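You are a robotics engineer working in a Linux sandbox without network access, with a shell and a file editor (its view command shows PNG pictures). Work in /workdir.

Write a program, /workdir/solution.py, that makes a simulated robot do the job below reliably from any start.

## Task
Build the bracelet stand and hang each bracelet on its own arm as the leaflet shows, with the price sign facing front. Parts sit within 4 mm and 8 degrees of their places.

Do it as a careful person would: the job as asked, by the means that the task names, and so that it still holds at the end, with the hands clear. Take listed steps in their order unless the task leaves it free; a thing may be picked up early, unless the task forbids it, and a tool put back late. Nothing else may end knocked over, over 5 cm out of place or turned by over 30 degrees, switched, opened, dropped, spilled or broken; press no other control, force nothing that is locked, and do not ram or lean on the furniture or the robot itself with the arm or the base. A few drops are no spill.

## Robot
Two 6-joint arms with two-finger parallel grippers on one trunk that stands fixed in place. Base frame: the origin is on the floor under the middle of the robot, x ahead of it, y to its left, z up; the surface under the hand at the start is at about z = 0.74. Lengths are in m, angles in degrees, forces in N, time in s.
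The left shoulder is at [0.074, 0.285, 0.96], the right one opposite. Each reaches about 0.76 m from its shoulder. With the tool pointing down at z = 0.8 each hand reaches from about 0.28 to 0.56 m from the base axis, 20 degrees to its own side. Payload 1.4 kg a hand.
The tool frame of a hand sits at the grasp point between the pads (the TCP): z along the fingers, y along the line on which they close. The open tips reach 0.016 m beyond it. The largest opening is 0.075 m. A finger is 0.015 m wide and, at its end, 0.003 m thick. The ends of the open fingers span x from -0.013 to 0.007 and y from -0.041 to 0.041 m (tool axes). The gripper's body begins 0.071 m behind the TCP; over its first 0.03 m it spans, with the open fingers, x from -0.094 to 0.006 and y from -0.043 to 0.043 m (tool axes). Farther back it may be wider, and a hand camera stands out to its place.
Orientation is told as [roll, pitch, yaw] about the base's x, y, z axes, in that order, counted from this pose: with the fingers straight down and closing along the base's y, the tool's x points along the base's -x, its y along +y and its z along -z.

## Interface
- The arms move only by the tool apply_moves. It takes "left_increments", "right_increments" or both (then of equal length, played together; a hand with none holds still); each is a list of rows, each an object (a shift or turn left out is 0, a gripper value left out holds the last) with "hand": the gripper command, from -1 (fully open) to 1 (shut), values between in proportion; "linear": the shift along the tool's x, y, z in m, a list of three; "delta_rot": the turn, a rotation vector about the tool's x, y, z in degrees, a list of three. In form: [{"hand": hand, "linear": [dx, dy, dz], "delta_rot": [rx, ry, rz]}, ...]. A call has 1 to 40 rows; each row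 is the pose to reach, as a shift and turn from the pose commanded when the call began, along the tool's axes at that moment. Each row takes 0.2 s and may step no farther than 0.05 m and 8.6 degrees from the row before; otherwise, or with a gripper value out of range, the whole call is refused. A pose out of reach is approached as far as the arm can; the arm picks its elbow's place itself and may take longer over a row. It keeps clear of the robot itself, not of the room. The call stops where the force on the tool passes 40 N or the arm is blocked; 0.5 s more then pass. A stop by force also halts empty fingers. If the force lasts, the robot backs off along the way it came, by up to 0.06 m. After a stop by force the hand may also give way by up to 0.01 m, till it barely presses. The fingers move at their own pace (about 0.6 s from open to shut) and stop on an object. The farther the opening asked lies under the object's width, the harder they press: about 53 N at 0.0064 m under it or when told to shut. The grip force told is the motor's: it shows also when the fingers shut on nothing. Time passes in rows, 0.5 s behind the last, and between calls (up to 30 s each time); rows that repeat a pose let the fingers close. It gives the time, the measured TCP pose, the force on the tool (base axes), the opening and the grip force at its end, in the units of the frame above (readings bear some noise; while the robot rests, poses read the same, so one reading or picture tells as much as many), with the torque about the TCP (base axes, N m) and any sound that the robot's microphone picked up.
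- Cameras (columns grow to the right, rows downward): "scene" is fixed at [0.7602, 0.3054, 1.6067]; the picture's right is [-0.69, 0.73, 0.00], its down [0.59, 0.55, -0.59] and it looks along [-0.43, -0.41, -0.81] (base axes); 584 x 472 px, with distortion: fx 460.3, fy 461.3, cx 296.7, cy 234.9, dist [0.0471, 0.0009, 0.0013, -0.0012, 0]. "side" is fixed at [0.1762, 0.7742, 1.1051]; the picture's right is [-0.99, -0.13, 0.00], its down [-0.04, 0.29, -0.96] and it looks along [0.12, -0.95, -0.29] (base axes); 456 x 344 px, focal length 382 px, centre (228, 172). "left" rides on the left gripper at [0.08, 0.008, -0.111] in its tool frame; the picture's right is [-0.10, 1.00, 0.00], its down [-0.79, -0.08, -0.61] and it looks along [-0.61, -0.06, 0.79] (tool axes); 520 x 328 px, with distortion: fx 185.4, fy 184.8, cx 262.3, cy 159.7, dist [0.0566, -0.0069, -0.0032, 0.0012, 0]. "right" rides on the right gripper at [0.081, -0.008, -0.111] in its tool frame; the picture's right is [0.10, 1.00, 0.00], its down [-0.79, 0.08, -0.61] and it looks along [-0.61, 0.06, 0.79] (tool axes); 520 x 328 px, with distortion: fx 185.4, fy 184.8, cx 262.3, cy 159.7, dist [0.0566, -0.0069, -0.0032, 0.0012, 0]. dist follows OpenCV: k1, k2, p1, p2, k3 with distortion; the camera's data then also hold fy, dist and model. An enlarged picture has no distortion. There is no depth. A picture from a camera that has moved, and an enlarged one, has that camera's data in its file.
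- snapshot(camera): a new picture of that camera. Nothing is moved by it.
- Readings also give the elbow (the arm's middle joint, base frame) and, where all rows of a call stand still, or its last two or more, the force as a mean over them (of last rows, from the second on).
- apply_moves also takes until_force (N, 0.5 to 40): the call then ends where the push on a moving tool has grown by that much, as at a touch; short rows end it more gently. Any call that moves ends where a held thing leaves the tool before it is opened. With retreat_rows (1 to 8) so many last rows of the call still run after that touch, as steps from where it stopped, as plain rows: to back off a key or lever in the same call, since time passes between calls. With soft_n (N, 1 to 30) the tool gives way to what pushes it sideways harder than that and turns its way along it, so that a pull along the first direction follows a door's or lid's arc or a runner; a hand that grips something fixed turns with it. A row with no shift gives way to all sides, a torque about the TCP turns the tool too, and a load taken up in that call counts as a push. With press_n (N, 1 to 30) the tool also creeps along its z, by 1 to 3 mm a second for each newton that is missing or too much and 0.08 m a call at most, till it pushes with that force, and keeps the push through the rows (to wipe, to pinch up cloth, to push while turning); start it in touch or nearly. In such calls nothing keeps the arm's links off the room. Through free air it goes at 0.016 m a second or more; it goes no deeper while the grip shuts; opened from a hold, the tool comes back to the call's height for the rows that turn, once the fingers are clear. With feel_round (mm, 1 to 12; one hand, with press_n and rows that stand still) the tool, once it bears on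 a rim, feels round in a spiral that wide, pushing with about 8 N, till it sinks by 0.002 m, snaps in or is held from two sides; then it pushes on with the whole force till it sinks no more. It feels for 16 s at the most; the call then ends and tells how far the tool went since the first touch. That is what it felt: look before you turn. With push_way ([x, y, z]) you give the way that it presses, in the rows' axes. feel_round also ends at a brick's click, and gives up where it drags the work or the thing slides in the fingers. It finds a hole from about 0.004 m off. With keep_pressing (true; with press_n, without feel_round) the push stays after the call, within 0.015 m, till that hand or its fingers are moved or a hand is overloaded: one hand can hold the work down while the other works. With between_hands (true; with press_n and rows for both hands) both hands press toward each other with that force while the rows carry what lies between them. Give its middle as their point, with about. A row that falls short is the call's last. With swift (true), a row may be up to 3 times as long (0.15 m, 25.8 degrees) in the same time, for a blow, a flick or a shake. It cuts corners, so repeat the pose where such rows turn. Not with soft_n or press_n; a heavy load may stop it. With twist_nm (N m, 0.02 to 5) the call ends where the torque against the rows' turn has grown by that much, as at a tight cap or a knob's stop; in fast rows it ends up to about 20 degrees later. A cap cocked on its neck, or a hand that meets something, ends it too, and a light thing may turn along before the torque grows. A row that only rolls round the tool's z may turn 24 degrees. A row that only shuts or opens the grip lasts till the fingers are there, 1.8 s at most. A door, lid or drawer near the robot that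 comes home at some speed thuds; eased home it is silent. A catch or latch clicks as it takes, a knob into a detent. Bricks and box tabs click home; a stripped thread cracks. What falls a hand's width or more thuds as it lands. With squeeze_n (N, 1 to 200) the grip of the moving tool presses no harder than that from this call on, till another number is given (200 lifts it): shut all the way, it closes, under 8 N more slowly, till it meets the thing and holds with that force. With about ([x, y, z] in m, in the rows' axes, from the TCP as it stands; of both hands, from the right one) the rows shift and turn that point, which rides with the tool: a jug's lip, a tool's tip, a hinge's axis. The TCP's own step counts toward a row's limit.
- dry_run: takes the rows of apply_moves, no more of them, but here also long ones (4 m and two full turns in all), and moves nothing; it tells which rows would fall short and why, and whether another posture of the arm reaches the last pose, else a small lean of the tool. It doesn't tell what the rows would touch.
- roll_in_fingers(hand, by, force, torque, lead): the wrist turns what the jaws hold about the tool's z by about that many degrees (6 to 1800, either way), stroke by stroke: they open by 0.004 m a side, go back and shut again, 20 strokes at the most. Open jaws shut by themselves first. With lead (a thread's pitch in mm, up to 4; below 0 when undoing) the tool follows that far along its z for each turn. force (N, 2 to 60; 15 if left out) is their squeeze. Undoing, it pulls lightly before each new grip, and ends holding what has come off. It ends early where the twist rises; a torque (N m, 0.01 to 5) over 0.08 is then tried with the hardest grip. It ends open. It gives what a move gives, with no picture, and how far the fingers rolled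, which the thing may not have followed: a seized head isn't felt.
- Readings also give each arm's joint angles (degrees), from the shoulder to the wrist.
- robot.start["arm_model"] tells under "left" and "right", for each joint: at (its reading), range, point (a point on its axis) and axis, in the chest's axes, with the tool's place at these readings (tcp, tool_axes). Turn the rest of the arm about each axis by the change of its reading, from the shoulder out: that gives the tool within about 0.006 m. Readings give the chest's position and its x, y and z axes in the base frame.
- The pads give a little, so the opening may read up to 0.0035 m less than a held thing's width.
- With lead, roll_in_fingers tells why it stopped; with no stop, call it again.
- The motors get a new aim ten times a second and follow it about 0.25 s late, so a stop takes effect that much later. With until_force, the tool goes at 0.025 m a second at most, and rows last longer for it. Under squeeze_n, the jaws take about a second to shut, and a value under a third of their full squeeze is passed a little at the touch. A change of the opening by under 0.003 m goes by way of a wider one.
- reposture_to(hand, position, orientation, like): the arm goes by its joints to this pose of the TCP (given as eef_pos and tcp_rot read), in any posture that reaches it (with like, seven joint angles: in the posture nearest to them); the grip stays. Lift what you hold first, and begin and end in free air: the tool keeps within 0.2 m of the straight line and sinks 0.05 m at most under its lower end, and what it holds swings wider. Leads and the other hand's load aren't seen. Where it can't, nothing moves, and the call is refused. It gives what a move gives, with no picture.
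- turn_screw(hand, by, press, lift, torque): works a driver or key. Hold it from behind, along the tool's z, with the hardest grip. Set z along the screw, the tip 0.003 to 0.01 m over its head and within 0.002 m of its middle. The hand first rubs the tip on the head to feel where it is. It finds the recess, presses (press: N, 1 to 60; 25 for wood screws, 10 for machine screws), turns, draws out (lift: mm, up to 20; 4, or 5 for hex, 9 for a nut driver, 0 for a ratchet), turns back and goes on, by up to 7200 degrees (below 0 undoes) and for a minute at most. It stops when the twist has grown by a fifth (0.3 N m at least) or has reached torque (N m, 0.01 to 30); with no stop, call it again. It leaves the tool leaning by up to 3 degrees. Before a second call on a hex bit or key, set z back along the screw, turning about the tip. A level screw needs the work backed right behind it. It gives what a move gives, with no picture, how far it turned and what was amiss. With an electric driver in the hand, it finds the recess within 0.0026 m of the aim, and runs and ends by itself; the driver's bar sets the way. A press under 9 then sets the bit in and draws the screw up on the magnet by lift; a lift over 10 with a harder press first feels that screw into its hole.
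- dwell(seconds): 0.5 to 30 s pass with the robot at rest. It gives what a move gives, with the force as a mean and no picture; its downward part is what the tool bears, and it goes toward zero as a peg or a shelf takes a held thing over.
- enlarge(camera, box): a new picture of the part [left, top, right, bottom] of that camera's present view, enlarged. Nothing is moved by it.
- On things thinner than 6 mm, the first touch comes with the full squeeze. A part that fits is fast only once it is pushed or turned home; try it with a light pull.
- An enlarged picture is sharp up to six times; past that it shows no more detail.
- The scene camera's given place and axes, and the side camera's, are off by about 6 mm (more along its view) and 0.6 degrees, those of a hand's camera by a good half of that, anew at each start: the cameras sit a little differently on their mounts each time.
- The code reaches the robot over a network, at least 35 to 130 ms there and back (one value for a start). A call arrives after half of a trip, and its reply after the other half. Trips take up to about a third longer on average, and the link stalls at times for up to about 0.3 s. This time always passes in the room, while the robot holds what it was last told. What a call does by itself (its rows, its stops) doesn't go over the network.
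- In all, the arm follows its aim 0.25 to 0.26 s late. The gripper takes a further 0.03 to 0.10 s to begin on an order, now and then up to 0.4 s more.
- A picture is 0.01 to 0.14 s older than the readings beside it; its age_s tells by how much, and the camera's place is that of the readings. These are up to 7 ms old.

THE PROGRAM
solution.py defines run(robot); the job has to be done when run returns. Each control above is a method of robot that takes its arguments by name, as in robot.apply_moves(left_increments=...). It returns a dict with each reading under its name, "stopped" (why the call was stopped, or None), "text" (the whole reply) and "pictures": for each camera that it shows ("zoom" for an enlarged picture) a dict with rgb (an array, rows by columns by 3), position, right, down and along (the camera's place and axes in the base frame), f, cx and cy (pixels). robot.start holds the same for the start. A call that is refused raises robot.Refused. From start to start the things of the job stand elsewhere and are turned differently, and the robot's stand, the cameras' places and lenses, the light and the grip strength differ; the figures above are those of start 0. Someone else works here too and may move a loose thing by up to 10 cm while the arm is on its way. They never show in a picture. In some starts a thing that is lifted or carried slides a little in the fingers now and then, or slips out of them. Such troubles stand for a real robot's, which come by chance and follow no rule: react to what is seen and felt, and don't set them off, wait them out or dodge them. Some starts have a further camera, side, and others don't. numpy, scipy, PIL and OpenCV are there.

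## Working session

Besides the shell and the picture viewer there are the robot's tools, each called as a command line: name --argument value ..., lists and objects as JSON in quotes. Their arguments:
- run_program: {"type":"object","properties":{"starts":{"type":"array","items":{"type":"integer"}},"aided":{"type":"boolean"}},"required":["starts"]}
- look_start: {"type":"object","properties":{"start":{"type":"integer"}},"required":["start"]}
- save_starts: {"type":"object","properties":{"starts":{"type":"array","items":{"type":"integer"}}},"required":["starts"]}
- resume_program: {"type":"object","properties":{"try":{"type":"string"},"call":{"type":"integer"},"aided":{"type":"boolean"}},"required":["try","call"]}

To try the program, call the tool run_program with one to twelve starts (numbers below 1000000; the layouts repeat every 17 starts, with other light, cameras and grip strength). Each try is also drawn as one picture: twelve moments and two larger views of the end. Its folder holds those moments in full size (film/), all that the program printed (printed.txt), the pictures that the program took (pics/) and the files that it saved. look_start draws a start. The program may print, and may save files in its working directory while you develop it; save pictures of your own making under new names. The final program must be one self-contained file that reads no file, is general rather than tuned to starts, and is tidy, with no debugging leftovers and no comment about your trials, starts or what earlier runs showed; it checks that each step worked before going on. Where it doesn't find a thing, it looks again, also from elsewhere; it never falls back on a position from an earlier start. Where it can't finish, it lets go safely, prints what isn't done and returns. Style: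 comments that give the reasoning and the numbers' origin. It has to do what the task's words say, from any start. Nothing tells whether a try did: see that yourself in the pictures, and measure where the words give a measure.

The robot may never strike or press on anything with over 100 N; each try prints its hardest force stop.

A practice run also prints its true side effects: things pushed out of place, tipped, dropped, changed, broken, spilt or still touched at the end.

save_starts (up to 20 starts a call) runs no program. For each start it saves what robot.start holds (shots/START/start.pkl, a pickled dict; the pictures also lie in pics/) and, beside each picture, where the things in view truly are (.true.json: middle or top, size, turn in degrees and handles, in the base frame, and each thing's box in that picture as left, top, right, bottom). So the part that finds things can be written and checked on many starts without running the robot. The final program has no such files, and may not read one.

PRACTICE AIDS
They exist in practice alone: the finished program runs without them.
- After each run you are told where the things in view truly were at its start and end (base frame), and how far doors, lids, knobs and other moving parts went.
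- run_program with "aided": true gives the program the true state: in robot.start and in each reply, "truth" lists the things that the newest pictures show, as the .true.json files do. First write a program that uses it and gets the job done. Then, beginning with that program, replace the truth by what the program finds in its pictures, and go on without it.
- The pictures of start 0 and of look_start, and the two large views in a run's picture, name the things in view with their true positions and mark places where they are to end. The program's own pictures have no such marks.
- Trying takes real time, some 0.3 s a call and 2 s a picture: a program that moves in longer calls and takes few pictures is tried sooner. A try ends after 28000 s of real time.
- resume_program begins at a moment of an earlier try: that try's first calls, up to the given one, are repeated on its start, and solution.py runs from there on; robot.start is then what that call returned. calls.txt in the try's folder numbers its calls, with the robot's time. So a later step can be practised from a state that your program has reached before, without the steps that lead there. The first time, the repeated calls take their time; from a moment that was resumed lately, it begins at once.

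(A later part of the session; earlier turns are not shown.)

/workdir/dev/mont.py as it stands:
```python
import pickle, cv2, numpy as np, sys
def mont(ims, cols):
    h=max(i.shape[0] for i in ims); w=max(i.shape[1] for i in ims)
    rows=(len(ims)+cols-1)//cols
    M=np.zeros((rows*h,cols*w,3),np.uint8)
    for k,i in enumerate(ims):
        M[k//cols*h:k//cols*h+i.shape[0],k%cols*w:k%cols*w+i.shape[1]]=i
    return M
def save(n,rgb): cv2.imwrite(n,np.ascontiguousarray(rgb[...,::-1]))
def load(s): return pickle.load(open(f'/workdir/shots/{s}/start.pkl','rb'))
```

```bash
cd /workdir; cat src/f*.py src/g*.py
```

```text
# -------------------------------------------------------------------------------------------- looking

def raw_pixels(lens, camera, points):
    """Where points fall in a camera's plain picture, and whether they are within it."""
    c = apply(inv(camera), points)
    flat = c[:, :2] / np.maximum(c[:, 2:], 1e-3)
    k1, k2 = lens.get("dist", (0, 0))[:2]
    r2 = np.minimum((flat ** 2).sum(1, keepdims=True), 3)
    u = flat * (1 + k1 * r2 + k2 * r2 ** 2) * lens["f"] + [lens["cx"], lens["cy"]]
    return u, ((u > 4) & (u < np.array(lens["rgb"].shape[1::-1]) - 5)).all(1)


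def unhidden(eye, points, things):
    free = np.ones(len(points), bool)
    for shape, T in things:
        back = inv(T)
        free &= ~shape.hides(apply(back, points), apply(back, [eye])[0], -0.001)
    return free


def share_seen(world, name, points, *without):
    """The share of some points that a camera sees, were it not for the bodies named."""
    camera = world.cameras[name].pose
    things = [(b.shape, b.pose) for b in world.bodies if b not in without]
    things += [(Balls(arm.balls(), RADII), EYE) for arm in world.arms]
    return np.mean(raw_pixels(world.lenses[name], camera, points)[1] & unhidden(camera[:3, 3], points, things))


def picture(world, name, points=None):
    """A new view of all that a camera sees, or an enlarged one of some points."""
    lens = world.lenses[name]
    size = np.array(lens["rgb"].shape[1::-1])
    low, high = 0 * size, size
    if points is not None:
        u = np.clip(raw_pixels(lens, world.cameras[name].pose, points)[0], 0, size)
        # Enlarging gains detail up to six times.
        span = size * np.clip(((np.ptp(u, axis=0) + 8) / size).max(), 1 / 6, 1)
        low = np.clip((u.max(0) + u.min(0) - span) / 2, 0, size - span)
        high = low + span
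    reply = world.call("enlarge", camera=name, box=[int(round(x)) for x in (*low, *high)])
    return View(world, name, reply["pictures"]["zoom"])


def cube(pose, half):
    return apply(pose, np.array(rectangle(2, 2, -1) + rectangle(2, 2, 1)) * half)


def hull_of(body, margin=0.012):
    return cube(body.pose @ at(*body.shape.middle), np.ptp(body.shape.corners, axis=0) / 2 + margin)


def in_hand(local, shift, degrees):
    """Covariance of a held part, in its own axes, from standard deviations in the tool's."""
    A = adjoint(inv(local))
    return A @ spread(shift, degrees) @ A.T


def second_fit(view, body, shifted):
    """Matches a body that fits poorly; if shifted, also as if it, what bears it or the looking arm had moved."""
    world, best = view.world, Match(view, [body], 4)
    for size in (0.3, 1) * shifted:
        if best.quality[0] < 0.8:
            before, node = world.snapshot(), body
            while isinstance(node, Body):
                node.loosen(node.give * size ** 2)
                node = node.parent
            for arm in {node, view.parent.parent} - {None}:
                arm.loosen(4 * size ** 2)
            match = Match(view, [body], int(20 * size))
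            if match.quality[0] > max(best.quality[0] + 0.1, 0.72) and match.length[0] > 0.6 * best.length[0]:
                best = match
            else:
                world.restore(before)
    good = best.support[0] > 0.58 and best.weakest[0] > 0.25
    if good:
        best.commit()
    return bool(good)


def fit(view, bodies, extras=(), shifted=True):
    """Matches bodies, and extras where they fit. Tells for each body: True, False, or None if it is unseen."""
    verdict, together = dict.fromkeys(bodies), [*bodies, *extras]
    while together:
        match = Match(view, together, 4)
        good = [b for b, quality in zip(together, match.quality) if quality > (0.8 if b in bodies else 0.7)]
        verdict.update({b: b in good for b, n in zip(together, match.length) if n >= 16 and b in bodies})
        if good == together:
            match.commit()
            break
        together = good
    return {b: second_fit(view, b, shifted) if seen is False else seen for b, seen in verdict.items()}


def look(world, name, bodies, points=None, extras=(), shifted=True):
    view = picture(world, name, points)
    verdict = fit(view, bodies, extras, shifted)
    world.remove(view)
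    return verdict


def go_and_see(hand, points, *without, across=None, floor=TABLE):
    """Brings the hand's camera to where it sees the points; if across is given, at right angles to that."""
    world, n, centre = hand.world, 1500, points.mean(0)
    mount = world.cameras[hand.name].local
    # The upper third of the picture is free of the fingers.
    rays = np.c_[uniform(-0.6, 0.6, n), uniform(-0.6, -0.25, n), np.ones(n)]
    ranges = uniform(0.17, 0.42, n)
    spots = apply(mount, rays / norm(rays, axis=1)[:, None] * ranges[:, None])
    poses = tool(*centre, uniform(-180, 180, n), uniform(0, 80, n)) @ rz(uniform(-100, 100, n)) @ at(*-spots.T)
    q, eyes = inverse(hand.side, poses), (poses @ mount)[:, :3, 3]
    costs = 8 * ranges + norm((q - hand.angles) * hand.LEVER, axis=1) + uniform(0, 0.3, n)
    if across is not None:
        costs += 3 * abs((eyes - centre) / ranges[:, None] @ across)
    order = np.flatnonzero((headroom(q) > 4) & (poses[:, 2, 3] > floor + 0.04))
    order = order[np.argsort(costs[order])][:300]
    obstacles = hand.obstacles()
    things = hand.obstacles(*without)
    order = order[hand.room(q[order], obstacles) > 0.025] if len(order) else order
    for i in sorted(order[:80], key=lambda i: costs[i] - 4 * unhidden(eyes[i], points, things).mean())[:3]:
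        try:
            hand.travel(poses[i])
            return True
        except Trouble:
            pass
    return False


# ------------------------------------------------------------------------------------ choosing grasps

# The open fingers keep this far from a part, and come and go along this much of the tool's axis.
PLAY, BACK = 0.007, 0.036
# A part waits this far over its joint; a shorter move would be spoilt by the joints' sticking.
HOVER = 0.012
# The costs below are rough risks on one scale, on which passing a part to the other hand counts this much.
PASSING = 2.5

Hold = namedtuple("Hold", "cost hand grasp width poses")


class Site:
    """Where a part is taken or left: the poses that it may have, and the shifts that lead it away."""

    def __init__(self, poses, way, costs=0.0):
        self.poses, self.way = np.reshape(poses, (-1, 4, 4)), np.array(way, float)
        self.costs = costs * np.ones(len(self.poses))

    def stops(self, H):
        """Hand poses that the site calls for, each with the gap between the pads and the part."""
        return ([(H @ at(z=-back), PLAY) for back in (0, BACK / 2, BACK)]
                + [(at(*shift) @ H, 0) for shift in self.way])

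    def postures(self, hand, grasps, slack):
        """Cost for each grasp and each of the poses, from the nearness of the joints' ends."""
        H = (self.poses[None] @ grasps[:, None]).reshape(-1, 4, 4)
        index = np.flatnonzero(headroom(inverse(hand.side, H)) > -slack)
        least = np.min([headroom(inverse(hand.side, T)) for T, _ in self.stops(H[index])], 0)
        costs = np.full(len(H), np.inf)
        costs[index] = np.where(least > -slack, 2.5 * np.exp(-least / 7), np.inf)
        return costs.reshape(len(grasps), -1) + self.costs

    def crowding(self, hand, grasps, widths, costs, obstacles, slack):
        """Adds to such costs, for each grasp's best poses, what the nearness of obstacles is worth."""
        most = min(max(12, 1500 // len(costs)), costs.shape[1])
        costs = np.where(costs <= np.sort(costs, 1)[:, most - 1:most], costs, np.inf)
        g, p = np.nonzero(np.isfinite(costs))
        room = np.full(len(g), 0.03)
        for T, play in self.stops(self.poses[p] @ grasps[g]):
            i = np.flatnonzero(room > -0.001 * slack)
            if len(i):
                points = arm_balls(hand.side, inverse(hand.side, T[i]), widths[g[i]] + 2 * play)
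                room[i] = np.minimum(room[i], arm_room(points, obstacles))
        costs[g, p] += np.where(room > -0.001 * slack, 5 * np.exp(-np.maximum(room, -0.004) / 0.004), np.inf)
        return costs


class Joint:
    """A plug-in joint. The part sinks by depth to its seat on the parent; tip is its spot that enters first."""

    def __init__(self, parent, seat, depth, lead_in, tip=EYE):
        self.parent, self.seat, self.depth, self.lead_in, self.tip = parent, seat, depth, lead_in, tip

    def pose(self, height=0.0):
        return self.parent.pose @ at(z=height) @ self.seat

    @property
    def mouth(self):
        return self.pose(self.depth) @ self.tip

    @property
    def guess(self):
        """The pose of a part in this joint, its covariance and its parent."""
        return self.seat, spread([0.0003, 0.0003, 0.001], 0.7), self.parent

    def take(self, part):
        part.put(*self.guess)
        part.give = spread([0.0005, 0.0005, 0.005], 1.5)

    def holds(self, part):
        return part.parent is self.parent and gap(part.local @ self.tip, self.seat @ self.tip)[0] < 0.003

    def site(self, part):
        return Site(self.pose() @ part.shape.turns, [(0, 0, self.depth / 2), (0, 0, self.depth + HOVER)])


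class Peg:
    """A bracelet's place on an arm of a bar."""
    # The ring's inside, and how far its middle hangs under the bar's axis.
    INSIDE = Beads.CIRCLE - Beads.BEAD
    DROOP = INSIDE - 0.0155

    def __init__(self, parent, x):
        self.parent, self.seat = parent, at(x, 0, -self.DROOP) @ rz(90)

    @property
    def guess(self):
        return self.seat, spread([0.002, 0.004, 0.001], [4, 5, 8]), self.parent

    def take(self, part):
        part.put(*self.guess)

    def holds(self, part):
        return part.parent is self.parent and abs(part.local[0, 3] - self.seat[0, 3]) < 0.022

    def site(self, part):
        """The ring is let go just over the bar and may lean for the hand's sake, as it swings straight by itself."""
        bar = self.parent.pose
        yaw, lean = (a.ravel() for a in np.meshgrid([-20, -10, 0, 10, 20], [-24, -12, 0, 12, 24]))
        poses = at(z=0.003) @ bar @ self.seat @ at(z=self.INSIDE) @ rz(yaw) @ rx(lean) @ at(z=-self.INSIDE)
        way = [np.sign(self.seat[0, 3]) * out * bar[:3, 0] + [0, 0, 0.005] for out in (0, 0.028, 0.056)]
        others = [(b.shape, b.pose) for b in part.world.bodies if b not in (part, self.parent)]
        balls = part.shape.balls
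        room = np.min([clearance(apply(at(*s) @ poses, balls[:, :3]), balls[:, 3], others) for s in way], 0)
        costs = (yaw / 16) ** 2 + (lean / 20) ** 2 + 3 * np.exp(-room / 0.003)
        keep = np.argsort(costs)[:13]
        return Site(chain(poses[keep], part.shape.turns), way, np.repeat(costs[keep], len(part.shape.turns)))


def best_holds(hand, sites, grasps, widths, costs, obstacles, slack=0.0):
    """Grasps that serve at all the sites, best first. slack (degrees and mm) is for a grasp already made."""
    tables = []
    for site in sites:
        tables.append(np.vstack([site.postures(hand, grasps[i:i + 100], slack) for i in range(0, len(grasps), 100)]))
        keep = np.isfinite(tables[-1]).any(1)
        grasps, widths, costs, tables = grasps[keep], widths[keep], costs[keep], [t[keep] for t in tables]
        if not keep.any():
            return []
    least = costs + sum(t.min(1) for t in tables)
    order, found = np.argsort(least), []
    for first in range(0, min(len(order), 1200), 100):
        i, rated = order[first:first + 100], []
        if len(found) > 30 and min(f.cost for f in found) < least[i[0]] + 0.3:
            break
        for site, table in zip(sites, tables):
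            if len(i):
                rated.append(site.crowding(hand, grasps[i], widths[i], table[i], obstacles, slack))
                keep = np.isfinite(rated[-1]).any(1)
                i, rated = i[keep], [r[keep] for r in rated]
        found += [Hold(costs[k] + sum(r[n].min() for r in rated), hand, grasps[k], widths[k],
                       [site.poses[r[n].argmin()] for site, r in zip(sites, rated)]) for n, k in enumerate(i)]
    return sorted(found, key=lambda f: f.cost)


def hand_balls(hold):
    """The balls of a hand that holds a part or backs away from it, in the part's frame."""
    fingers = [apply(at(y=s * (hold.width / 2 + play)), FINGER_BALLS[:, :3] * [1, s, 1])
               for play in (0, PLAY) for s in (1, -1)]
    return apply(hold.grasp, np.vstack([np.array(ARM_BALLS[6])[:, :3]] + fingers))


def sharing(first, second):
    """For each pair from two lists of holds, the cost of having both hands on the part."""
    radii = np.r_[RADII[HAND], RADII[FINGERS]]
    theirs = np.vstack([hand_balls(hold) for hold in second])
    gaps = np.array([((cdist(theirs, hand_balls(hold)) - radii).min(1).reshape(len(second), -1) - radii).min(1)
                     for hold in first])
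    return np.where(gaps > 0.004, PASSING + 5 * np.exp(-abs(gaps) / 0.005), np.inf)


def meeting(giver, taker, part, obstacles):
    """A pose of the part in free air at which one hold can follow the other; None if there is none."""
    one, two = giver.hand.side, taker.hand.side
    poses = forward(one, uniform(LOW + 8, HIGH - 8, (20000, 6))) @ inv(giver.grasp)
    poses = poses[(abs(poses[:, :3, 3] - [0.4, 0, 1.02]) < [0.2, 0.25, 0.16]).all(1)]
    poses = (at(*RANDOM.normal(0, 0.04, (3, 12, 1))) @ poses).reshape(-1, 4, 4)
    q = np.array([inverse(side, poses @ hold.grasp @ at(z=-back))
                  for back in (0, BACK + 0.02) for side, hold in ((one, giver), (two, taker))])
    spare = headroom(q).min(0)
    for i in np.argsort(-spare)[:40]:
        a, b = arm_balls(one, q[0, i], giver.width), arm_balls(two, q[1, i], taker.width)
        apart = cdist(a, b) - RADII - RADII[:, None]
        apart[HAND, HAND] = 1
        load = apply(poses[i], part.shape.balls[:, :3])
        if (spare[i] > 4 and apart.min() > 0.025 and arm_room(np.array([a, b]), obstacles).min() > 0.028
                and clearance(load[None], part.shape.balls[:, 3], obstacles)[0] > 0.028):
            return poses[i]
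    return None


def plan(part, goal):
    """The holds that bring a part to its goal, from the first (or present) one on.

    The last has the part's final pose; one that takes the part from the other hand has their meeting pose first.
    """
    hands = part.world.arms
    obstacles = [(SHAPES["trunk"], EYE)] + [(b.shape, b.pose) for b in part.world.bodies if b is not part]
    there, (grasps, widths, costs) = goal.site(part), part.shape.grasps(4000)
    if part.kind in POSTS or part.kind in ("cone", "sign"):
        # The hand's own camera sees the joint only in this band before the fingers.
        costs = costs + 0.8 * (abs(inv(grasps)[:, 0, 3] - 0.042) > 0.033)

    def some(hand, site):
        """Holds of all sorts that serve at one site."""
        found = best_holds(hand, [site], grasps[::3], widths[::3], 0 * costs[::3], obstacles)[:60]
        own = {g.tobytes(): c for g, c in zip(grasps, costs)}
        found = [hold._replace(cost=hold.cost + own[hold.grasp.tobytes()]) for hold in found]
        return found + best_holds(hand, [site], grasps[1::3], widths[1::3], costs[1::3], obstacles)[:40]

    if part.parent in hands:
        here, now = None, Hold(0, part.parent, inv(part.local), part.parent.opening, [])
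        direct = best_holds(now.hand, [there], now.grasp[None], np.array([now.width]), np.zeros(1), obstacles, 1.5)
    else:
        here = Site(part.pose, [(0, 0, 0.015), (0, 0, 0.032)])
        direct = sum((best_holds(hand, [here, there], grasps, widths, costs, obstacles)[:1] for hand in hands), [])
    best = min(direct, key=lambda hold: hold.cost, default=None)
    bound = np.inf if best is None else best.cost - (0 if here else 3)
    if bound < PASSING + 1:
        return [best]
    firsts = {hand: some(hand, here) if here else [now] * (hand is now.hand) for hand in hands}
    lasts = {hand: some(hand, there) for hand in hands}
    chains = []
    for hand in (hand for hand in hands if firsts[hand]):
        start, direct_ends, own_ends = firsts[hand], lasts[hand.other], lasts[hand]
        before = np.array([hold.cost for hold in start])[:, None]
        if direct_ends:
            total = before + sharing(start, direct_ends) + [hold.cost for hold in direct_ends]
            chains += [(total[i, j], [start[i], direct_ends[j]]) for j, i in enumerate(total.argmin(0))]
        if own_ends:
            # The other hand holds the part for a moment, so that this one can take it anew.
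            middles = [Hold(costs[k], hand.other, grasps[k], widths[k], []) for k in choice(len(grasps), 80)]
            into, onward = before + sharing(start, middles), sharing(middles, own_ends) + [h.cost for h in own_ends]
            chains += [(into[:, m].min() + hold.cost + onward[m].min(),
                        [start[into[:, m].argmin()], hold, own_ends[onward[m].argmin()]]) for m, hold in enumerate(middles)]
    for cost, holds in sorted(chains, key=lambda c: c[0])[:25]:
        if cost < bound:
            poses = [meeting(a, b, part, obstacles) for a, b in zip(holds, holds[1:])]
            if all(pose is not None for pose in poses):
                return holds[:1] + [hold._replace(poses=[pose] + hold.poses) for hold, pose in zip(holds[1:], poses)]
    if best is None:
        raise Trouble(f"no grasp brings the {part.kind} to its place")
    return [best]
```

```bash
cd /workdir; cat src/h*.py
```

```text
# ------------------------------------------------------------------------------------- handling a part

class Missing(Trouble):
    """A thing is not where it was thought to be."""

    def __init__(self, body, why="is not in its place"):
        super().__init__(f"the {body.kind} {why}")
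        self.body = body


def make_sure(hand, body):
    """Sees a body where it is thought to be, with another camera or from elsewhere if need be."""
    world, spots = hand.world, apply(body.pose, [p for _, p in body.shape.spots])
    for name in (hand.name, "scene", hand.other.name):
        if share_seen(world, name, spots, body) > 0.3 and look(world, name, [body], hull_of(body, 0.025))[body]:
            return
    if not hand.other.held and go_and_see(hand.other, spots, body):
        look(world, hand.other.name, [], extras=neighbours(world, spots.mean(0), body))
        seen = look(world, hand.other.name, [body], hull_of(body, 0.025))[body]
        hand.other.park()
        if seen:
            return
    raise Missing(body)


def neighbours(world, centre, *without):
    return [b for b in world.bodies if b.kind not in FIXTURES + ("slot",) and b not in without
            and b.shape.distance(apply(inv(b.pose), [centre]))[0] < 0.1][:6]


def look_round(hand, centre, *bodies):
    """Ties the hand to all that stands about a place, and makes sure of the bodies named."""
    for body, seen in look(hand.world, hand.name, bodies, extras=neighbours(hand.world, centre, *bodies)).items():
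        if seen is False:
            make_sure(hand, body)


def check_hold(hand):
    """Finds out how the part sits in the fingers, where it may have slid or turned."""
    part = hand.held
    if not hand.grips():
        raise Missing(part, "has slipped out of the fingers")
    part.loosen(in_hand(part.local, [0.001, 0.0001, 0.001], [0.2, 1, 0.2]))
    make_sure(hand, part)


def close_on(hold, part):
    """Brings a hand to a part that stands somewhere or is held by the other hand, and shuts it there.

    Gives the part's pose in the hand.
    """
    hand, world = hold.hand, part.world

    def aim(back):
        return part.pose @ hold.grasp @ at(z=-back)

    hand.travel(aim(BACK), hold.width + 2 * PLAY, short=0.06)
    look_round(hand, part.pose[:3, 3], part)
    hand.travel(aim(BACK))
    for back in (BACK / 2, 0):
        make_sure(hand, part)
        hand.slide(aim(back))
    # The pads set three of the six freedoms right as they shut.
    local = inv(hold.grasp @ from_twist(to_twist(inv(aim(0)) @ hand.pose) * [1, 0, 1, 0, 1, 0]))
    hand.grip(0)
    hand.width = hold.width
    if not (hand.grips() and hold.width - 0.005 < hand.opening < hold.width + 0.004):
        hand.grip(hold.width + 2 * PLAY)
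        hand.slide(hand.pose @ at(z=-BACK))
        raise Missing(part, "is not between the fingers")
    return local


def grasp(hold, part):
    local = close_on(hold, part)
    part.put(local, in_hand(local, [0.001, 0.0004, 0.001], [1, 2, 1]), hold.hand)
    part.give = in_hand(local, [0.012, 0.001, 0.012], [1.5, 10, 1.5])
    hold.hand.load(part)


def let_go(hand):
    hand.load(None)
    hand.grip(hand.width + 2 * PLAY)
    hand.slide(hand.pose @ at(z=-BACK))


def pick(hold, part):
    hand = hold.hand
    hand.other.park()
    grasp(hold, part)
    hand.slide(at(z=0.032) @ hand.pose, step=0.003)
    check_hold(hand)


def take_over(hold, part):
    giver = hold.hand.other
    hold.hand.park()
    giver.travel(hold.poses[0] @ inv(part.local))
    check_hold(giver)
    grasp(hold, part)
    let_go(giver)
    check_hold(hold.hand)


def shaken(hand, parent):
    """Any touch may have nudged the stand, bent the arm or turned the part between the pads."""
    hand.held.loosen(in_hand(hand.held.local, [0.0007, 0.0001, 0.0007], [0.1, 0.5, 0.1]))
    parent.root.loosen(resting(parent.root.pose, 0.001, 0.3, 0.01))
    hand.loosen(0.3)


def watch(hand, parent, spot, half, within):
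    """Looks at the held part and its parent about a spot, till their gap there is known within so much."""
    world, part = hand.world, hand.held

    def look_with(name):
        # The hand's own camera sees a bracelet edge on, so another view may overrule it.
        if share_seen(world, name, cube(spot, half / 2), part, parent) > 0.3:
            look(world, name, [part, parent], cube(spot, half), shifted=part.kind in BRACELETS)

    def doubt():
        A = adjoint(inv(at(*spot[:3, 3])) @ part.pose)[:3]
        values, vectors = np.linalg.eigh(A @ world.doubt(part, parent) @ A.T * np.outer([1, 1, 0.5], [1, 1, 0.5]))
        return np.sqrt(values[-1]), vectors[:, -1]

    if not hand.grips() or False in look(world, hand.name, [part, parent], cube(spot, half), shifted=False).values():
        check_hold(hand)
        look_round(hand, spot[:3, 3], parent)
        look_with(hand.name)
    for name in (hand.other.name, "scene"):
        if doubt()[0] > within * 0.7:
            look_with(name)
    for _ in range(2):
        if doubt()[0] > within and go_and_see(hand.other, cube(spot, half / 2), part, parent, across=doubt()[1]):
            look_round(hand.other, spot[:3, 3])
            look_with(hand.other.name)
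    print("   doubt %.2f" % (doubt()[0] * 1e3))


def plug(hold, part, joint):
    """Sets the held part into its joint, sees it home and lets go."""
    hand, parent, depth = hold.hand, joint.parent, joint.depth
    part.reframe(inv(hold.poses[-1]) @ joint.pose())
    # A degree's turn moves the ends of the sign by all of its slot's play.
    half, askew = (0.04, 0.4) if part.kind == "sign" else (0.02, 1.0)

    def aim(height, shift=(0, 0)):
        return joint.pose(height) @ at(*shift) @ inv(part.local)

    def tip():
        return (part.local @ joint.tip)[:3, 3]

    def offset():
        return apply(inv(joint.pose() @ joint.tip) @ hand.pose, [tip()])[0]

    def measure(height):
        watch(hand, parent, joint.mouth @ at(z=height), half, 0.0005)
        print("   offset", offset() * 1e3)

    def enter(shift):
        shaken(hand, parent)
        for _ in range(3):
            measure(HOVER / 2)
            if not hand.line_up(aim(depth - joint.lead_in, shift), tip(), HOVER + joint.lead_in, askew):
                break
        for _ in range(2):
            hand.lower(tip(), offset()[2] - depth + 0.005)
            print("   lowered", offset() * 1e3)
            if offset()[2] < depth - 0.003:
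                return True
        return False

    def sink():
        for newtons in (0, 4, 8):
            if offset()[2] > 0.001:
                hand.slide(aim(-0.002, offset()[:2] / 2), step=0.002, force=-newtons * UP, point=joint.mouth[:3, 3])
                print("   pushed", newtons, offset() * 1e3)
        shaken(hand, parent)
        measure(0)
        return offset()[2] < 0.003

    hand.other.park()
    hand.travel(aim(depth + HOVER + 0.004), short=0.05)
    check_hold(hand)
    look_round(hand, joint.mouth[:3, 3], parent, part)
    # The soft wrist lets a blocked part skid away from it but not toward it, so the aim is a little short.
    strut = apply(inv(joint.mouth), [links(hand.side, hand.reach(aim(depth)))[4][:3, 3]])[0]
    short = joint.lead_in / 3 * np.clip(5 * strut[:2] / max(strut[2], 0.01), -1, 1)
    print("   strut", strut * 1e3, short * 1e3)
    hand.travel(aim(depth + HOVER + 0.004))
    for attempt in range(12):
        # Should the sight be a little off, later tries scatter round the aim.
        if enter(short + RANDOM.normal(0, 0.00015 * min(attempt, 5), 2)):
            if sink():
                break
            hand.slide(aim(depth + 0.003, offset()[:2]), aim(depth + HOVER), step=0.002)
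        else:
            hand.lower(tip(), offset()[2] - depth - HOVER)
    else:
        raise Trouble(f"the {part.kind} does not enter its joint")
    joint.take(part)
    let_go(hand)
    make_sure(hand, part)


def hang(hold, part, peg):
    """Threads the held bracelet onto its bar and lets go."""
    hand, bar = hold.hand, peg.parent
    local, way = inv(bar.pose) @ hold.poses[-1], peg.site(part).way

    def aim(shift):
        return at(*shift) @ bar.pose @ local @ inv(part.local)

    hand.other.park()
    hand.travel(aim(way[-1]), short=0.05)
    check_hold(hand)
    look_round(hand, bar.pose[:3, 3], bar, part)
    hand.travel(aim(way[-1]))
    look_round(hand, bar.pose[:3, 3], bar, part)
    shaken(hand, bar)
    watch(hand, bar, bar.pose @ at(np.sign(local[0, 3]) * 0.09), 0.05, 0.0012)
    hand.slide(*[aim(shift) for shift in way[::-1]], aim([0, 0, 0]))
    part.reframe(min(part.shape.turns, key=lambda T: gap(peg.seat, local @ T)[1]))
    peg.take(part)
    let_go(hand)
    make_sure(hand, part)


def set_down(hand):
    """Puts the held part on a free patch of the table."""
    part, world = hand.held, hand.world
    obstacles, n = hand.obstacles(), 300
    places = at(uniform(0.25, 0.6, n), hand.side * uniform(-0.1, 0.55, n), TABLE + 0.002) @ rz(uniform(-180, 180, n))
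    poses = chain(places, part.shape.rests, part.shape.turns[::len(part.shape.turns) // 8 + 1])
    balls = part.shape.balls
    poses = poses[clearance(apply(poses, balls[:, :3]), balls[:, 3], obstacles, 0, 0.05) > 0.04]
    # It must lie safely, so the lower its middle the better.
    site = Site(poses, [(0, 0, 0.03)], 100 * (apply(poses, [part.shape.middle])[:, 0, 2] - TABLE))
    holds = best_holds(hand, [site], inv(part.local)[None], np.array([hand.width]), np.zeros(1), obstacles, 1.5)
    if not holds:
        raise Trouble(f"no place to set the {part.kind} down")
    pose = holds[0].poses[0]
    hand.travel(at(z=0.03) @ pose @ inv(part.local))
    look_round(hand, pose[:3, 3])
    hand.slide(pose @ inv(part.local))
    part.put(at(z=-0.002) @ pose, resting(pose, 0.005, 6))
    let_go(hand)


def drag(post, shift):
    """Shifts the stand over the table by a post that stands in it."""
    world, base = post.world, post.parent
    obstacles = [(SHAPES["trunk"], EYE)] + [(b.shape, b.pose) for b in world.bodies if b is not post]
    grasps, widths, costs = post.shape.grasps(3000)
    # Held low, the post levers least in its hole.
    costs += 30 * (apply(post.pose, grasps[:, :3, 3])[:, 2] - TABLE)
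    holds = [h for hand in world.arms for h in best_holds(hand, [Site(post.pose, [shift])], grasps, widths, costs, obstacles)[:1]]
    if not holds:
        raise Trouble("no grasp to shift the stand by")
    hold = min(holds, key=lambda h: h.cost)
    hand, goal = hold.hand, post.pose[:3, 3] + shift
    hand.other.park()
    local = close_on(hold, post)
    for _ in range(3):
        rest = (goal - (hand.pose @ local)[:3, 3]) * [1, 1, 0]
        if norm(rest) > 0.005:
            hand.slide(at(*rest) @ hand.pose, step=0.002, force=0 * UP, point=UP)
    moved = at(*((hand.pose @ local)[:3, 3] - post.pose[:3, 3]) * [1, 1, 0]) @ base.pose
    base.put(moved, resting(moved, 0.004, 3))
    let_go(hand)
    look_round(hand, goal, base, post)
```

```bash
cd /workdir; cat src/i*.py; cat dev/harness.py dev/exp3.py; cat dev/fake.py
```

```text
# -------------------------------------------------------------------------------------------- the job

# Views that between them cover the table, for the left hand: x, y, z, yaw, tilt. They differ widely in
# posture, which lets the filter tell the joints' errors from the things' places.
SURVEY = [(0.30, 0.40, 1.02, 10, 8), (0.40, 0.30, 1.03, 0, 20), (0.30, 0.30, 1.01, -90, 0),
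          (0.30, 0.08, 1.0, -90, 0), (0.30, 0.12, 1.02, -25, 8), (0.27, 0.25, 1.01, -40, -3)]


# Large and tall things are sought first; what they account for is no evidence for the rest.
THINGS = ["base", "rack", "tall post", "medium post", *FIXTURES, "bar 1", "bar 2", "bar 3", *BRACELETS, "sign",
          "short post", "cone"]


class Job:
    def __init__(self, robot):
        self.world = World(robot)
        self.hands = self.world.arms
        self.things, self.slots = {}, {}
        # The parts that have been handled, with the goals where they may be found.
        self.handled = {}

    def prepare(self):
        """Ties each hand's camera to its fingers and clears the view."""
        world = self.world
        for hand in self.hands:
            x, y, _ = hand.pose[:3, 3]
            hand.drive(hand.between(hand.angles, hand.reach(tool(x - 0.02, y, 1.02, 0, 6)), 0.02)[1:], grip=FULL_OPEN)
            view = picture(world, hand.name, cube(hand.pose, (0.01, 0.05, 0.018)))
            match = Match(view, [Fingertip(hand, 1), Fingertip(hand, -1)], 6, 0.8)
            if match.score > 0.55:
                match.commit()
            world.remove(view)
            hand.park()

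    def keep_view(self, hand, points=None):
        view = picture(self.world, hand.name, points)
        view.attach(None)
        return view

    def survey(self):
        """Pictures of the whole table from the free hands; a view that the stand is in the way of is raised."""
        views = []
        for hand in self.hands:
            hand.park()
        for hand in (hand for hand in self.hands if not hand.held):
            hand.grip(0.004)
            for x, y, z, yaw, tilt in SURVEY:
                poses = tool(x, y * hand.side, z + np.array([0, 0.03, 0.06]), yaw * hand.side, tilt)
                poses = poses[headroom(inverse(hand.side, poses)) > 0]
                for pose in poses[hand.room(inverse(hand.side, poses), hand.obstacles()) > 0.025][:1]:
                    hand.travel(pose)
                    views.append(self.keep_view(hand))
            hand.park()
        return views

    def seek(self, body, views):
        """Puts a body where the views make it likeliest; tells how much of its outline they bear out."""
        evidence, goal = Evidence(views, WORK_AREA, body), self.handled.get(body)
        if body.parent in self.hands:
            n = 300
            slid = at(RANDOM.normal(0, 0.015, n), 0, RANDOM.normal(0, 0.015, n)) @ ry(RANDOM.normal(0, 30, n))
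            guesses = [(evidence.score(body.shape, body.parent.pose @ T), T, in_hand(T, [0.004, 0.001, 0.004], [2, 6, 2]),
                        body.parent) for T in slid @ body.local]
            guesses = sorted(guesses, key=lambda g: -g[0])[:8]
        else:
            guesses = guesses_for(body, evidence, goal is not None)
            if goal is not None:
                guesses.insert(0, (evidence.score(body.shape, goal.parent.pose @ goal.seat) + 0.2, *goal.guess))
        if body.pose[2, 3] > 0:
            guesses.insert(0, (evidence.score(body.shape, body.pose) + 0.1, body.local, body.give / 4, body.parent))
        return best_guess(body, views, guesses, *((12, 10) if body.kind == "base" else (4, 3)))

    def take_stock(self, suspect=None):
        """Finds all things, or finds them again. Where the survey leaves doubt, a hand goes to look closer."""
        world, doubtful = self.world, []
        for view in list(world.views):
            world.remove(view)
        views = self.survey()
        for name in THINGS:
            if name in self.things:
                body = self.things[name]
                if name in FIXTURES or body is not suspect and (body.parent in self.hands or confirm(body, views) > 0.7):
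                    continue
            body = self.things[name] = self.things.get(name) or Body(world, name.rstrip(" 123"))
            support = self.seek(body, views)
            print("   seek", name, "%.2f" % support, body.pose[:3, 3] * 1e3)
            if support < 0.75 and name not in FIXTURES:
                doubtful.append(body)
            self.mark_slot(body)
            if name == "medium post" and not self.handled:
                views.append(picture(world, "scene"))
                match = Match(views[-1], list(world.bodies), 8)
                if match.score > 0.6:
                    match.commit()
        for body in doubtful:
            for _ in range(3):
                spots = apply(body.pose, [p for _, p in body.shape.spots])
                hands = sorted((h for h in self.hands if not h.held), key=lambda h: -h.side * spots[0, 1])
                hand = next((h for h in hands if h.other.park() or go_and_see(h, spots, body, floor=TABLE + 0.1)), None)
                if hand is None or len(views) > 30:
                    break
                views.append(self.keep_view(hand))
                fit(views[-1], [], neighbours(world, spots.mean(0), body))
                support = self.seek(body, views)
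                print("   closer", body.kind, "%.2f" % support, body.pose[:3, 3] * 1e3)
                if support > 0.7:
                    break
            self.mark_slot(body)
        for view in views:
            world.remove(view)

    def mark_slot(self, body):
        """A bracelet that has not been handled stands in a slot of a holder."""
        if body.kind in BRACELETS and body not in self.handled:
            T, slot = body.pose, self.slots.get(body) or Body(self.world, "slot")
            slot.local, self.slots[body] = at(T[0, 3], T[1, 3], TABLE) @ rz(np.degrees(np.arctan2(-T[0, 1], T[1, 1]))), slot

    def steps(self):
        """The leaflet's steps as (part, goal); within a step the place farthest from the robot comes first."""
        things, base = self.things, self.things["base"]
        posts = sorted(POSTS, key=lambda name: -(base.pose @ at(y=POSTS[name][1]))[0, 3])
        # The bars are alike. The farthest suits the farthest post, as the hand must lean for both.
        bars = sorted((things[f"bar {k}"] for k in "123"), key=lambda bar: (bar.parent not in self.hands, -bar.pose[0, 3]))
        mounted = {bar.parent.kind: bar for bar in bars if isinstance(bar.parent, Body)}
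        loose = [bar for bar in bars if bar not in mounted.values()]
        bars = {name: mounted.get(name) or loose.pop(0) for name in posts}
        rings = sorted(BRACELETS, key=lambda c: (BRACELETS[c][0] != "tall post", posts.index(BRACELETS[c][0])))
        return ([(things[name], Joint(base, at(0, POSTS[name][1], BASE_TOP - TENON), TENON, 0.0015)) for name in posts]
                + [(bars[name], Joint(things[name], at(z=POSTS[name][0] - TENON + BAR_HALF), TENON, 0.0015, at(z=-BAR_HALF)))
                   for name in posts]
                + [(things["cone"], Joint(base, at(*CONE_HOLE, BASE_TOP - 0.012), 0.012, 0.001)),
                   (things["sign"], Joint(base, at(*SIGN_SLOT, BASE_TOP - SIGN_DEPTH), SIGN_DEPTH, 0.0005))]
                + [(things[c], Peg(bars[BRACELETS[c][0]], BRACELETS[c][1])) for c in rings])

    def undone(self):
        return [(part, goal) for part, goal in self.steps() if not goal.holds(part)]

    def hardship(self, shift):
        """The cost of the hardest placing that is still to come, were the stand shifted so."""
        world, base = self.world, self.things["base"]
        before, worst = world.snapshot(), 0
        base.local = at(*shift) @ base.local
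        for part, goal in self.undone():
            obstacles = [(SHAPES["trunk"], EYE)] + [(b.shape, b.pose) for b in world.bodies if b is not part]
            site, grasps = goal.site(part), part.shape.grasps(2500)
            worst = max(worst, min((h.cost for hand in self.hands for h in best_holds(hand, [site], *grasps, obstacles)),
                                   default=20))
            goal.take(part)
        world.restore(before)
        return worst

    def make_room(self):
        """Shifts the stand where it stands too near the robot or too far; it must stay within 5 cm."""
        base, now = self.things["base"], self.hardship([0, 0, 0])
        print("   hardship", now)
        if now > 5:
            rim = apply(base.pose, line(at(y=-0.13), at(y=0.13), 0.02)[:, None, :3, 3] + [(x, 0, 0.013) for x in (-0.1, 0, 0.1)])
            others = [(b.shape, b.pose) for b in self.world.bodies if b.root is not base]
            shifts = [s for s in apply(rz(around(90)), [(0.038, 0, 0)])[:, 0] if clearance(rim + s, 0, others).min() > 0.006]
            costs = [self.hardship(shift) for shift in shifts]
            print("   hardship", shifts, costs)
            if costs and min(costs) < now - 1.5:
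                drag(self.things["medium post"], shifts[np.argmin(costs)])

    def deliver(self, part, goal):
        for _ in range(6):
            holds = plan(part, goal)
            if part.parent not in self.hands:
                pick(holds[0], part)
                self.handled[part] = goal
            elif len(holds) > 1:
                take_over(holds[1], part)
            else:
                return (plug if isinstance(goal, Joint) else hang)(holds[0], part, goal)
        raise Trouble(f"the {part.kind} finds no hold that suits its place")

    def recover(self, trouble, failures):
        """Brings the hands and the knowledge of the scene back into order."""
        for hand in self.hands:
            if hand.held and not hand.grips():
                hand.held.attach(None)
                hand.load(None)
            hand.back_off()
        if isinstance(trouble, Missing) or failures > 1:
            self.take_stock(getattr(trouble, "body", None))
        for hand in self.hands:
            if hand.held and failures % 3 == 0:
                set_down(hand)

    def work(self):
        """Goes through the steps; a step that fails is tried again after a new look, up to eight times."""
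        trouble, failures, checked, roomy = Missing, 0, False, False
        while failures < 8:
            try:
                if trouble:
                    self.take_stock() if trouble is Missing else self.recover(trouble, failures)
                    trouble = None
                undone = self.undone()
                if not undone:
                    if checked:
                        return
                    self.take_stock()
                    checked = True
                elif not roomy and undone[0][0].kind not in POSTS:
                    roomy = True
                    self.make_room()
                else:
                    checked = False
                    self.deliver(*undone[0])
                    failures *= len(self.undone()) >= len(undone)
            except Trouble as error:
                print("trouble:", error)
                trouble, failures = error, failures + 1


def run(robot):
    job = Job(robot)
    job.prepare()
    job.work()


# ======================================================================= development only
import os, pickle, time, json, io, zlib
np.set_printoptions(precision=1, suppress=True, linewidth=200)
DEV = dict(calls=0, pics=0, log=[], t=0, draw=True)
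MM = np.array([1e3] * 3 + [57.3] * 3)
def sig(world, a, b): return np.sqrt(abs(np.diag(world.doubt(a, b)))) * MM
def overlay(view, bodies, z=1):
    W = view.world; im = cv2.resize(view.rgb, None, fx=z, fy=z, interpolation=cv2.INTER_CUBIC); C = inv(view.pose)
    for b, col in zip(bodies, [(0, 255, 255), (255, 255, 0)] * 20):
        P, u, n = view.trace(b.shape, C @ b.pose, [(o.shape, C @ o.pose, -2e-4) for o in W.bodies if o is not b], b.kind != 'fingertip')
        for x, y in (u + .5) * z - .5: cv2.circle(im, (int(round(x * 16)), int(round(y * 16))), 10, col, -1, cv2.LINE_AA, 4)
    return im
_fit = fit
def fit(view, bodies, extras=(), shifted=True):
    before = [inv(view.pose) @ b.pose for b in bodies]
    state = io.BytesIO(); Saver(state).dump((view, bodies, extras, shifted))
    v = _fit(view, bodies, extras, shifted); DEV['pics'] += 1
    os.makedirs('dbg', exist_ok=True)
    if False in v.values(): open(f"dbg/{DEV['pics']:03d}.pk", 'wb').write(zlib.compress(state.getvalue(), 1))
    print(f"  p{DEV['pics']} c{DEV['calls']} {view.name} f{view.f:.0f}", '; '.join(f"{b.kind} {v[b]} %.2f/%.2f/%d" % view.matched.get(b, (0, 0, 0)) + " moved %.1f/%.1f" % tuple(np.array(gap(T, inv(view.pose) @ b.pose)) * [1e3, 1]) for b, T in zip(bodies, before)), '+%d/%d' % (sum(b in view.matched for b in extras), len(extras)) if extras else '')
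    os.makedirs('dbg', exist_ok=True); im = overlay(view, [*bodies, *extras]); cv2.putText(im, f"p{DEV['pics']} {view.name}", (4, 14), 0, .5, (255, 255, 255), 1)
    cv2.imwrite(f"dbg/{DEV['pics']:03d}.jpg", im[..., ::-1], [1, 90])
    return v
_call = World.call
def call(self, control, **a):
    r = _call(self, control, **a); DEV['calls'] += 1; DEV['reply'] = r; DEV['t'] = r.get('t', DEV['t'])
    extra = [l for l in r['text'].split('\n') if not l.startswith(('t:', 'left_', 'right_', 'chest', 'left joints', 'right joints'))]
    if extra and control != 'enlarge': print('  >>', DEV['calls'], control, extra)
    return r
World.call = call
def traced(name):
    f = globals()[name]
    def g(*a, **k):
        print(f"{name} c{DEV['calls']} t{DEV['t']:.0f} cpu{time.process_time():.0f}", *[x.kind if isinstance(x, Body) else x.name if isinstance(x, Hand) else '%s cost %.1f at %s' % (x.hand.name, x.cost, inv(x.grasp)[:3, 3] * 1e3) for x in a if isinstance(x, (Body, Hand, Hold))])
        return f(*a, **k)
    globals()[name] = g
for n in 'pick take_over plug hang go_and_see set_down drag'.split(): traced(n)
_slide = Hand.slide
def slide(self, *poses, **k):
    _slide(self, *poses, **k)
    P = self.held.local if self.held else EYE
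    print(f"  slide c{DEV['calls']} miss", ((self.pose @ P)[:3, 3] - (poses[-1] @ P)[:3, 3]) * 1e3, '%.1f deg' % gap(self.pose, poses[-1])[1], 'Fz %.0f' % self.wrench[2], 'w %.1f' % (self.opening * 1e3), 'kg %.2f' % self.friction.trim[12] if self.held else '')
Hand.slide = slide
class Saver(pickle.Pickler):
    def persistent_id(self, o):
        if isinstance(o, Shape): return next(k for k, s in SHAPES.items() if s is o)
        if o is DEV.get('robot') and o is not None: return 'ROBOT'
        if isinstance(o, type) and o.__module__ == Hand.__module__: return 'class:' + o.__name__
class Loader(pickle.Unpickler):
    def persistent_load(self, k): return DEV['robot'] if k == 'ROBOT' else globals()[k[6:]] if k.startswith('class:') else SHAPES[k]
def checkpoint(job, *more):
    with open(f"ck{DEV['calls']}.pkl", 'wb') as f: Saver(f).dump((job, more, DEV['calls'], DEV['pics']))
    print('checkpoint', DEV['calls'], 't', DEV['t'])
def restore(path):
    job, more, DEV['calls'], DEV['pics'] = Loader(open(path, 'rb')).load()
    return (job, *more)
import sys
class Tee:
    """keeps the long log in a file, so that the tool's reply stays short"""
    def __init__(self): self.f = open('log.txt', 'w', buffering=1)
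    def write(self, s): self.f.write(s)
    def flush(self): pass
def say(*a): print(*a); print(*a, file=sys.__stdout__)
_deliver=Job.deliver
def deliver(self,part,goal):
    checkpoint(self); c=DEV['calls']; _deliver(self,part,goal)
    print('DONE',part.kind,DEV['calls']-c,to_twist(inv(goal.seat)@part.local)*MM); DEV['sum'].append(f"{part.kind.split()[0]}:{DEV['calls']-c}")
Job.deliver=deliver
_recover=Job.recover
def recover(self,trouble,failures):
    DEV['sum'].append(f"[c{DEV['calls']} p{DEV['pics']} {trouble}]"); print('RECOVER',DEV['calls'],trouble); _recover(self,trouble,failures)
Job.recover=recover
_run=run
def run(robot):
    DEV['robot']=robot; sys.stdout=Tee(); DEV['sum']=[]
    try: _run(robot)
    except Exception:
        import traceback; say(traceback.format_exc()[-700:])
    say(' '.join(DEV['sum']),'| calls',DEV['calls'],'cpu %.0f'%time.process_time())
"""Smoke test without the simulator: ideal sight, arms with a friction band."""
import sys,time,os,io,contextlib
import numpy as np, sol
from sol import *
from mont import load
from feas import layout
class Fake:
    def __init__(self,s):
        self.start=load(s); self.r={k:v for k,v in self.start.items() if k.startswith(('left','right'))}; self.n=0; self.t=0
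    def bind(self,W):
        self.W=W; self.cmd={a.name:a.command.copy() for a in W.arms}; self.q={a.name:a.q.copy() for a in W.arms}
    def dry_run(self,**k): self.dry=getattr(self,'dry',0)+1; return {'text':'every row is in reach'}
    def apply_moves(self,**k):
        (key,rows),=k.items(); n=key.split('_')[0]; a=next(a for a in self.W.arms if a.name==n); self.n+=1; self.t+=.5+.2*len(rows)
        F=Friction(a)
        if a.held: F.trim[12]=a.held.shape.weight
        for r in rows:
            T=self.cmd[n]@from_twist(np.r_[r['linear'],np.radians(r['delta_rot'])]); aim=inverse(a.side,T); q=self.q[n]
            if not np.isnan(aim).any(): self.q[n]=np.clip(q,aim-F.lead(q,np.ones(6))[0],aim-F.lead(q,-np.ones(6))[0])
            if 'hand' in r:
                w=(1-r['hand'])/2*.075; self.r[n+'_grip_width']=w if w>0 else self.width-.0007
        self.cmd[n]=T; P=forward(a.side,self.q[n])
        self.r[n+'_eef_pos']=P[:3,3]; self.r[n+'_tcp_rot']=Rotation.from_matrix((P@inv(DOWN))[:3,:3]).as_euler('xyz',degrees=True)
        return dict(self.r,stopped=None,text='')
def trial(s):
    R=Fake(s); job=Job(R); W=job.world; R.bind(W); W.P*=0; out=[]; t0=time.time()
    sol.look=lambda w,n,b,*a,**k:dict.fromkeys(b,True); sol.shaken=lambda *a:0
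    World.doubt=lambda *a:np.eye(6)*1e-10
    def stock(self,suspect=None):
        for h in self.hands: h.park()
        if self.things: return
        k=0
        for n,(kind,T) in layout(s).items():
            if kind=='trunk': continue
            b=Body(W,kind,T)
            if kind=='bar': k+=1; n=f'bar {k}'
            self.things[n]=b
    Job.take_stock=stock
    def close(hold,part): R.width=hold.width; return _close(hold,part)
    sol.close_on=close
    def rec(self,t,f): out.append(f'[{self.undone()[0][0].kind if self.undone() else ""}: {t}]'); _rec(self,t,f)
    Job.recover=rec
    for n in ('drag','take_over','set_down'): setattr(sol,n,lambda *a,n=n:(out.append(n+(str(a[1].round(3)) if n=='drag' else ':'+a[-1].kind if n=='take_over' else '')),ORIG[n](*a)))
    with open(f'/tmp/fake{s}.txt','w') as f, contextlib.redirect_stdout(f):
        for h in job.hands:
            x,y,_=h.pose[:3,3]; h.drive(h.between(h.angles,h.reach(tool(x-.02,y,1.02,0,6)),.02)[1:])
        job.work()
    print(s,' '.join(out),'| undone',len(job.undone()),'calls',R.n,'dry',getattr(R,'dry',0),'t %.0f cpu %.0f'%(R.t,time.time()-t0),flush=True)
_close,_rec=sol.close_on,Job.recover; ORIG={n:getattr(sol,n) for n in ('drag','take_over','set_down')}
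for s in sys.argv[1:]: trial(int(s))
```

```bash
cd /workdir; ls runs | tail -8; grep -n "" runs/026_start9/log.txt | sed -n 1,75p | cut -c1-190
```

```text
025_start0
025_start3
025_start4
025_start9
026_start0
026_start3
026_start4
026_start9
1:  >> 18 dry_run ['every row is in reach']
2:  >> 33 dry_run ['every row is in reach']
3:   seek base 0.97 [389.1 -11.  740. ]
4:   seek rack 0.89 [ 583.1 -283.3  739.9]
5:   seek tall post 0.85 [ 562.3 -347.1  746.1]
6:   seek medium post 0.82 [ 604.6 -213.6  745.9]
7:   seek leaflet 0.83 [672.  270.4 740. ]
8:   seek carton 0.96 [ 819.  -435.4  739.9]
9:   seek bar 1 0.97 [499.7 269.3 756.5]
10:   seek bar 2 0.97 [429.3 264.8 756.5]
11:   seek bar 3 0.95 [593.2 125.9 756.5]
12:   seek pink 0.86 [327.8 168.1 785.9]
13:   seek blue 0.76 [ 285.9 -269.3  786. ]
14:   seek black 0.83 [ 268.2 -216.4  786.2]
15:   seek green 0.86 [339.1 281.4 786. ]
16:   seek orange 0.84 [333.5 227.7 786.1]
17:   seek red 0.85 [ 306.2 -321.5  785.5]
18:   seek sign 0.83 [ 531.1 -224.1  753.8]
19:   seek short post 0.85 [ 427.3 -279.1  740. ]
20:   seek cone 0.00 [744. 164. 740.]
21:go_and_see c37 t92 cpu9 left cone
22:  p1 c39 left f191  
23:   closer cone 0.00 [744. 164. 740.]
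24:go_and_see c39 t108 cpu10 left cone
25:  p2 c41 left f191  
26:   closer cone 0.00 [744. 164. 740.]
27:go_and_see c41 t112 cpu11 left cone
28:  p3 c43 left f191  
29:   closer cone 0.91 [ 394.9 -375.6  740. ]
30:checkpoint 43 t 116.7
31:pick c43 t117 cpu11 right cost 0.2 at [ 69.2  -0.  142.2] tall post
32:  p4 c46 right f191 tall post True 0.96/0.81/79 moved 8.9/8.9 +1/1
33:  p5 c48 right f278 tall post True 0.89/0.69/226 moved 5.6/1.2 
34:  slide c49 miss [-0.9 -0.6 -1.7] 0.2 deg Fz -1 w 38.0 
35:  p6 c50 right f254 tall post True 0.91/0.81/160 moved 0.5/0.2 
36:  slide c51 miss [ 0.3 -0.3  1.7] 0.2 deg Fz -1 w 38.0 
37:  slide c53 miss [-5.7 -0.8 -7.2] 1.0 deg Fz -2 w 23.2 kg 1.60
38:  p7 c54 right f231 tall post True 0.91/0.75/149 moved 1.3/0.5 
39:plug c54 t146 cpu12 right cost 0.1 at [ 71.   -0.3 144.3] tall post
40:  p8 c57 right f235 tall post True 0.92/0.83/150 moved 0.5/0.3 
41:  p9 c58 right f191 base True 0.65/0.30/103 moved 6.3/0.8; tall post True 0.96/0.87/123 moved 0.1/0.1 +1/1
42:   strut [  0.3 -40.6 329.1] [ 0.  -0.3]
43:  p10 c60 right f1133 tall post True 0.99/0.97/229 moved 1.6/0.5; base True 0.74/0.28/153 moved 2.3/0.3 
44:  p11 c61 scene f3000 tall post True 0.96/0.89/208 moved 3.4/0.3; base True 0.74/0.25/239 moved 1.0/0.2 
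45:   doubt 0.28
46:   offset [ 0.6  7.9 42.5]
47:    nudge [  47. -219.  684. -487.    0.    0.] [  47. -326.  612. -420.    3.    1.]
48:    nudge [ -0. 160. -26.   0.   0.   0.] [ -3.  30. -46.   2.  -6.  -6.]
49:    nudge [ -0. 130.  20.   0.   0.   0.] [-5.  1.  1. -1.  2.  5.]
50:    nudge [ -0. 130.  20.   0.   0.   0.] [ -1.   9. -17.   3.  13.  -2.]
51:    nudge [ -0. 121.  28.   0.   0.   0.] [ 6. -0.  8. -8. -2. -4.]
52:    nudge [ -0. 122.  28.   0.   0.   0.] [ 4. -9. 15. -6.  2.  3.]
53:    nudge [ -0. 130.  13.   0.   0.   0.] [  4.   6. -11.   6.   2.   4.]
54:    nudge [ -0. 124.  16.   0.   0.   0.] [ -2. -12.  24. -22.   3.  -4.]
55:    nudge [ -0. 124.  23.   0.   0.   0.] [ 2.  4. -8.  4.  1.  2.]
56:    nudge [ -0. 120.  23.   0.   0.   0.] [ -4.   1.  -1.  -5. -11.  -4.]
57:    nudge [ -0. 118.  25.   0.   0.   0.] [ -2. -13.  27. -24.   3.  -4.]
58:    nudge [ -0. 111.  42.   0.   0.   0.] [  7.  19. -37.  20.   3.   7.]
59:    nudge [-0. 93. 71.  0.  0.  0.] [-2.  0.  2. -3. -1. -1.]
60:    nudge [-0. 93. 71.  0.  0.  0.] [ 0.  5. -9.  4.  0.  0.]
61:    nudge [-0. 94. 76.  0.  0.  0.] [ -0. -13.  25. -22.   4.  -2.]
62:  p12 c77 right f1147 tall post True 0.99/0.98/238 moved 1.1/0.1; base False 0.00/0.00/0 moved 1.0/0.0 
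63:  p13 c78 right f231 tall post True 0.97/0.87/157 moved 0.9/0.2 
64:  p14 c79 right f191 base False 0.00/0.00/0 moved 0.0/0.0 +1/2
65:  p15 c80 scene f1584 base True 0.86/0.62/297 moved 0.9/0.3 
66:  p16 c81 right f1147 tall post True 0.97/0.93/240 moved 0.7/0.2; base False 0.00/0.00/0 moved 0.2/0.0 
67:  p17 c82 scene f2970 tall post True 0.98/0.93/207 moved 1.3/0.3; base True 0.79/0.41/269 moved 0.2/0.0 
68:go_and_see c82 t187 cpu15 left tall post base
69:  p18 c84 left f191  +1/3
70:  p19 c85 left f801 tall post False 0.00/0.00/0 moved 0.0/0.0; base False 0.00/0.00/0 moved 0.0/0.0 
71:go_and_see c85 t196 cpu16 left tall post base
72:  p20 c87 left f191  +1/3
73:  p21 c88 left f940 tall post False 0.00/0.00/0 moved 0.0/0.0; base False 0.00/0.00/0 moved 0.0/0.0 
74:   doubt 0.87
75:   offset [-5.5 11.4 43.4]
```

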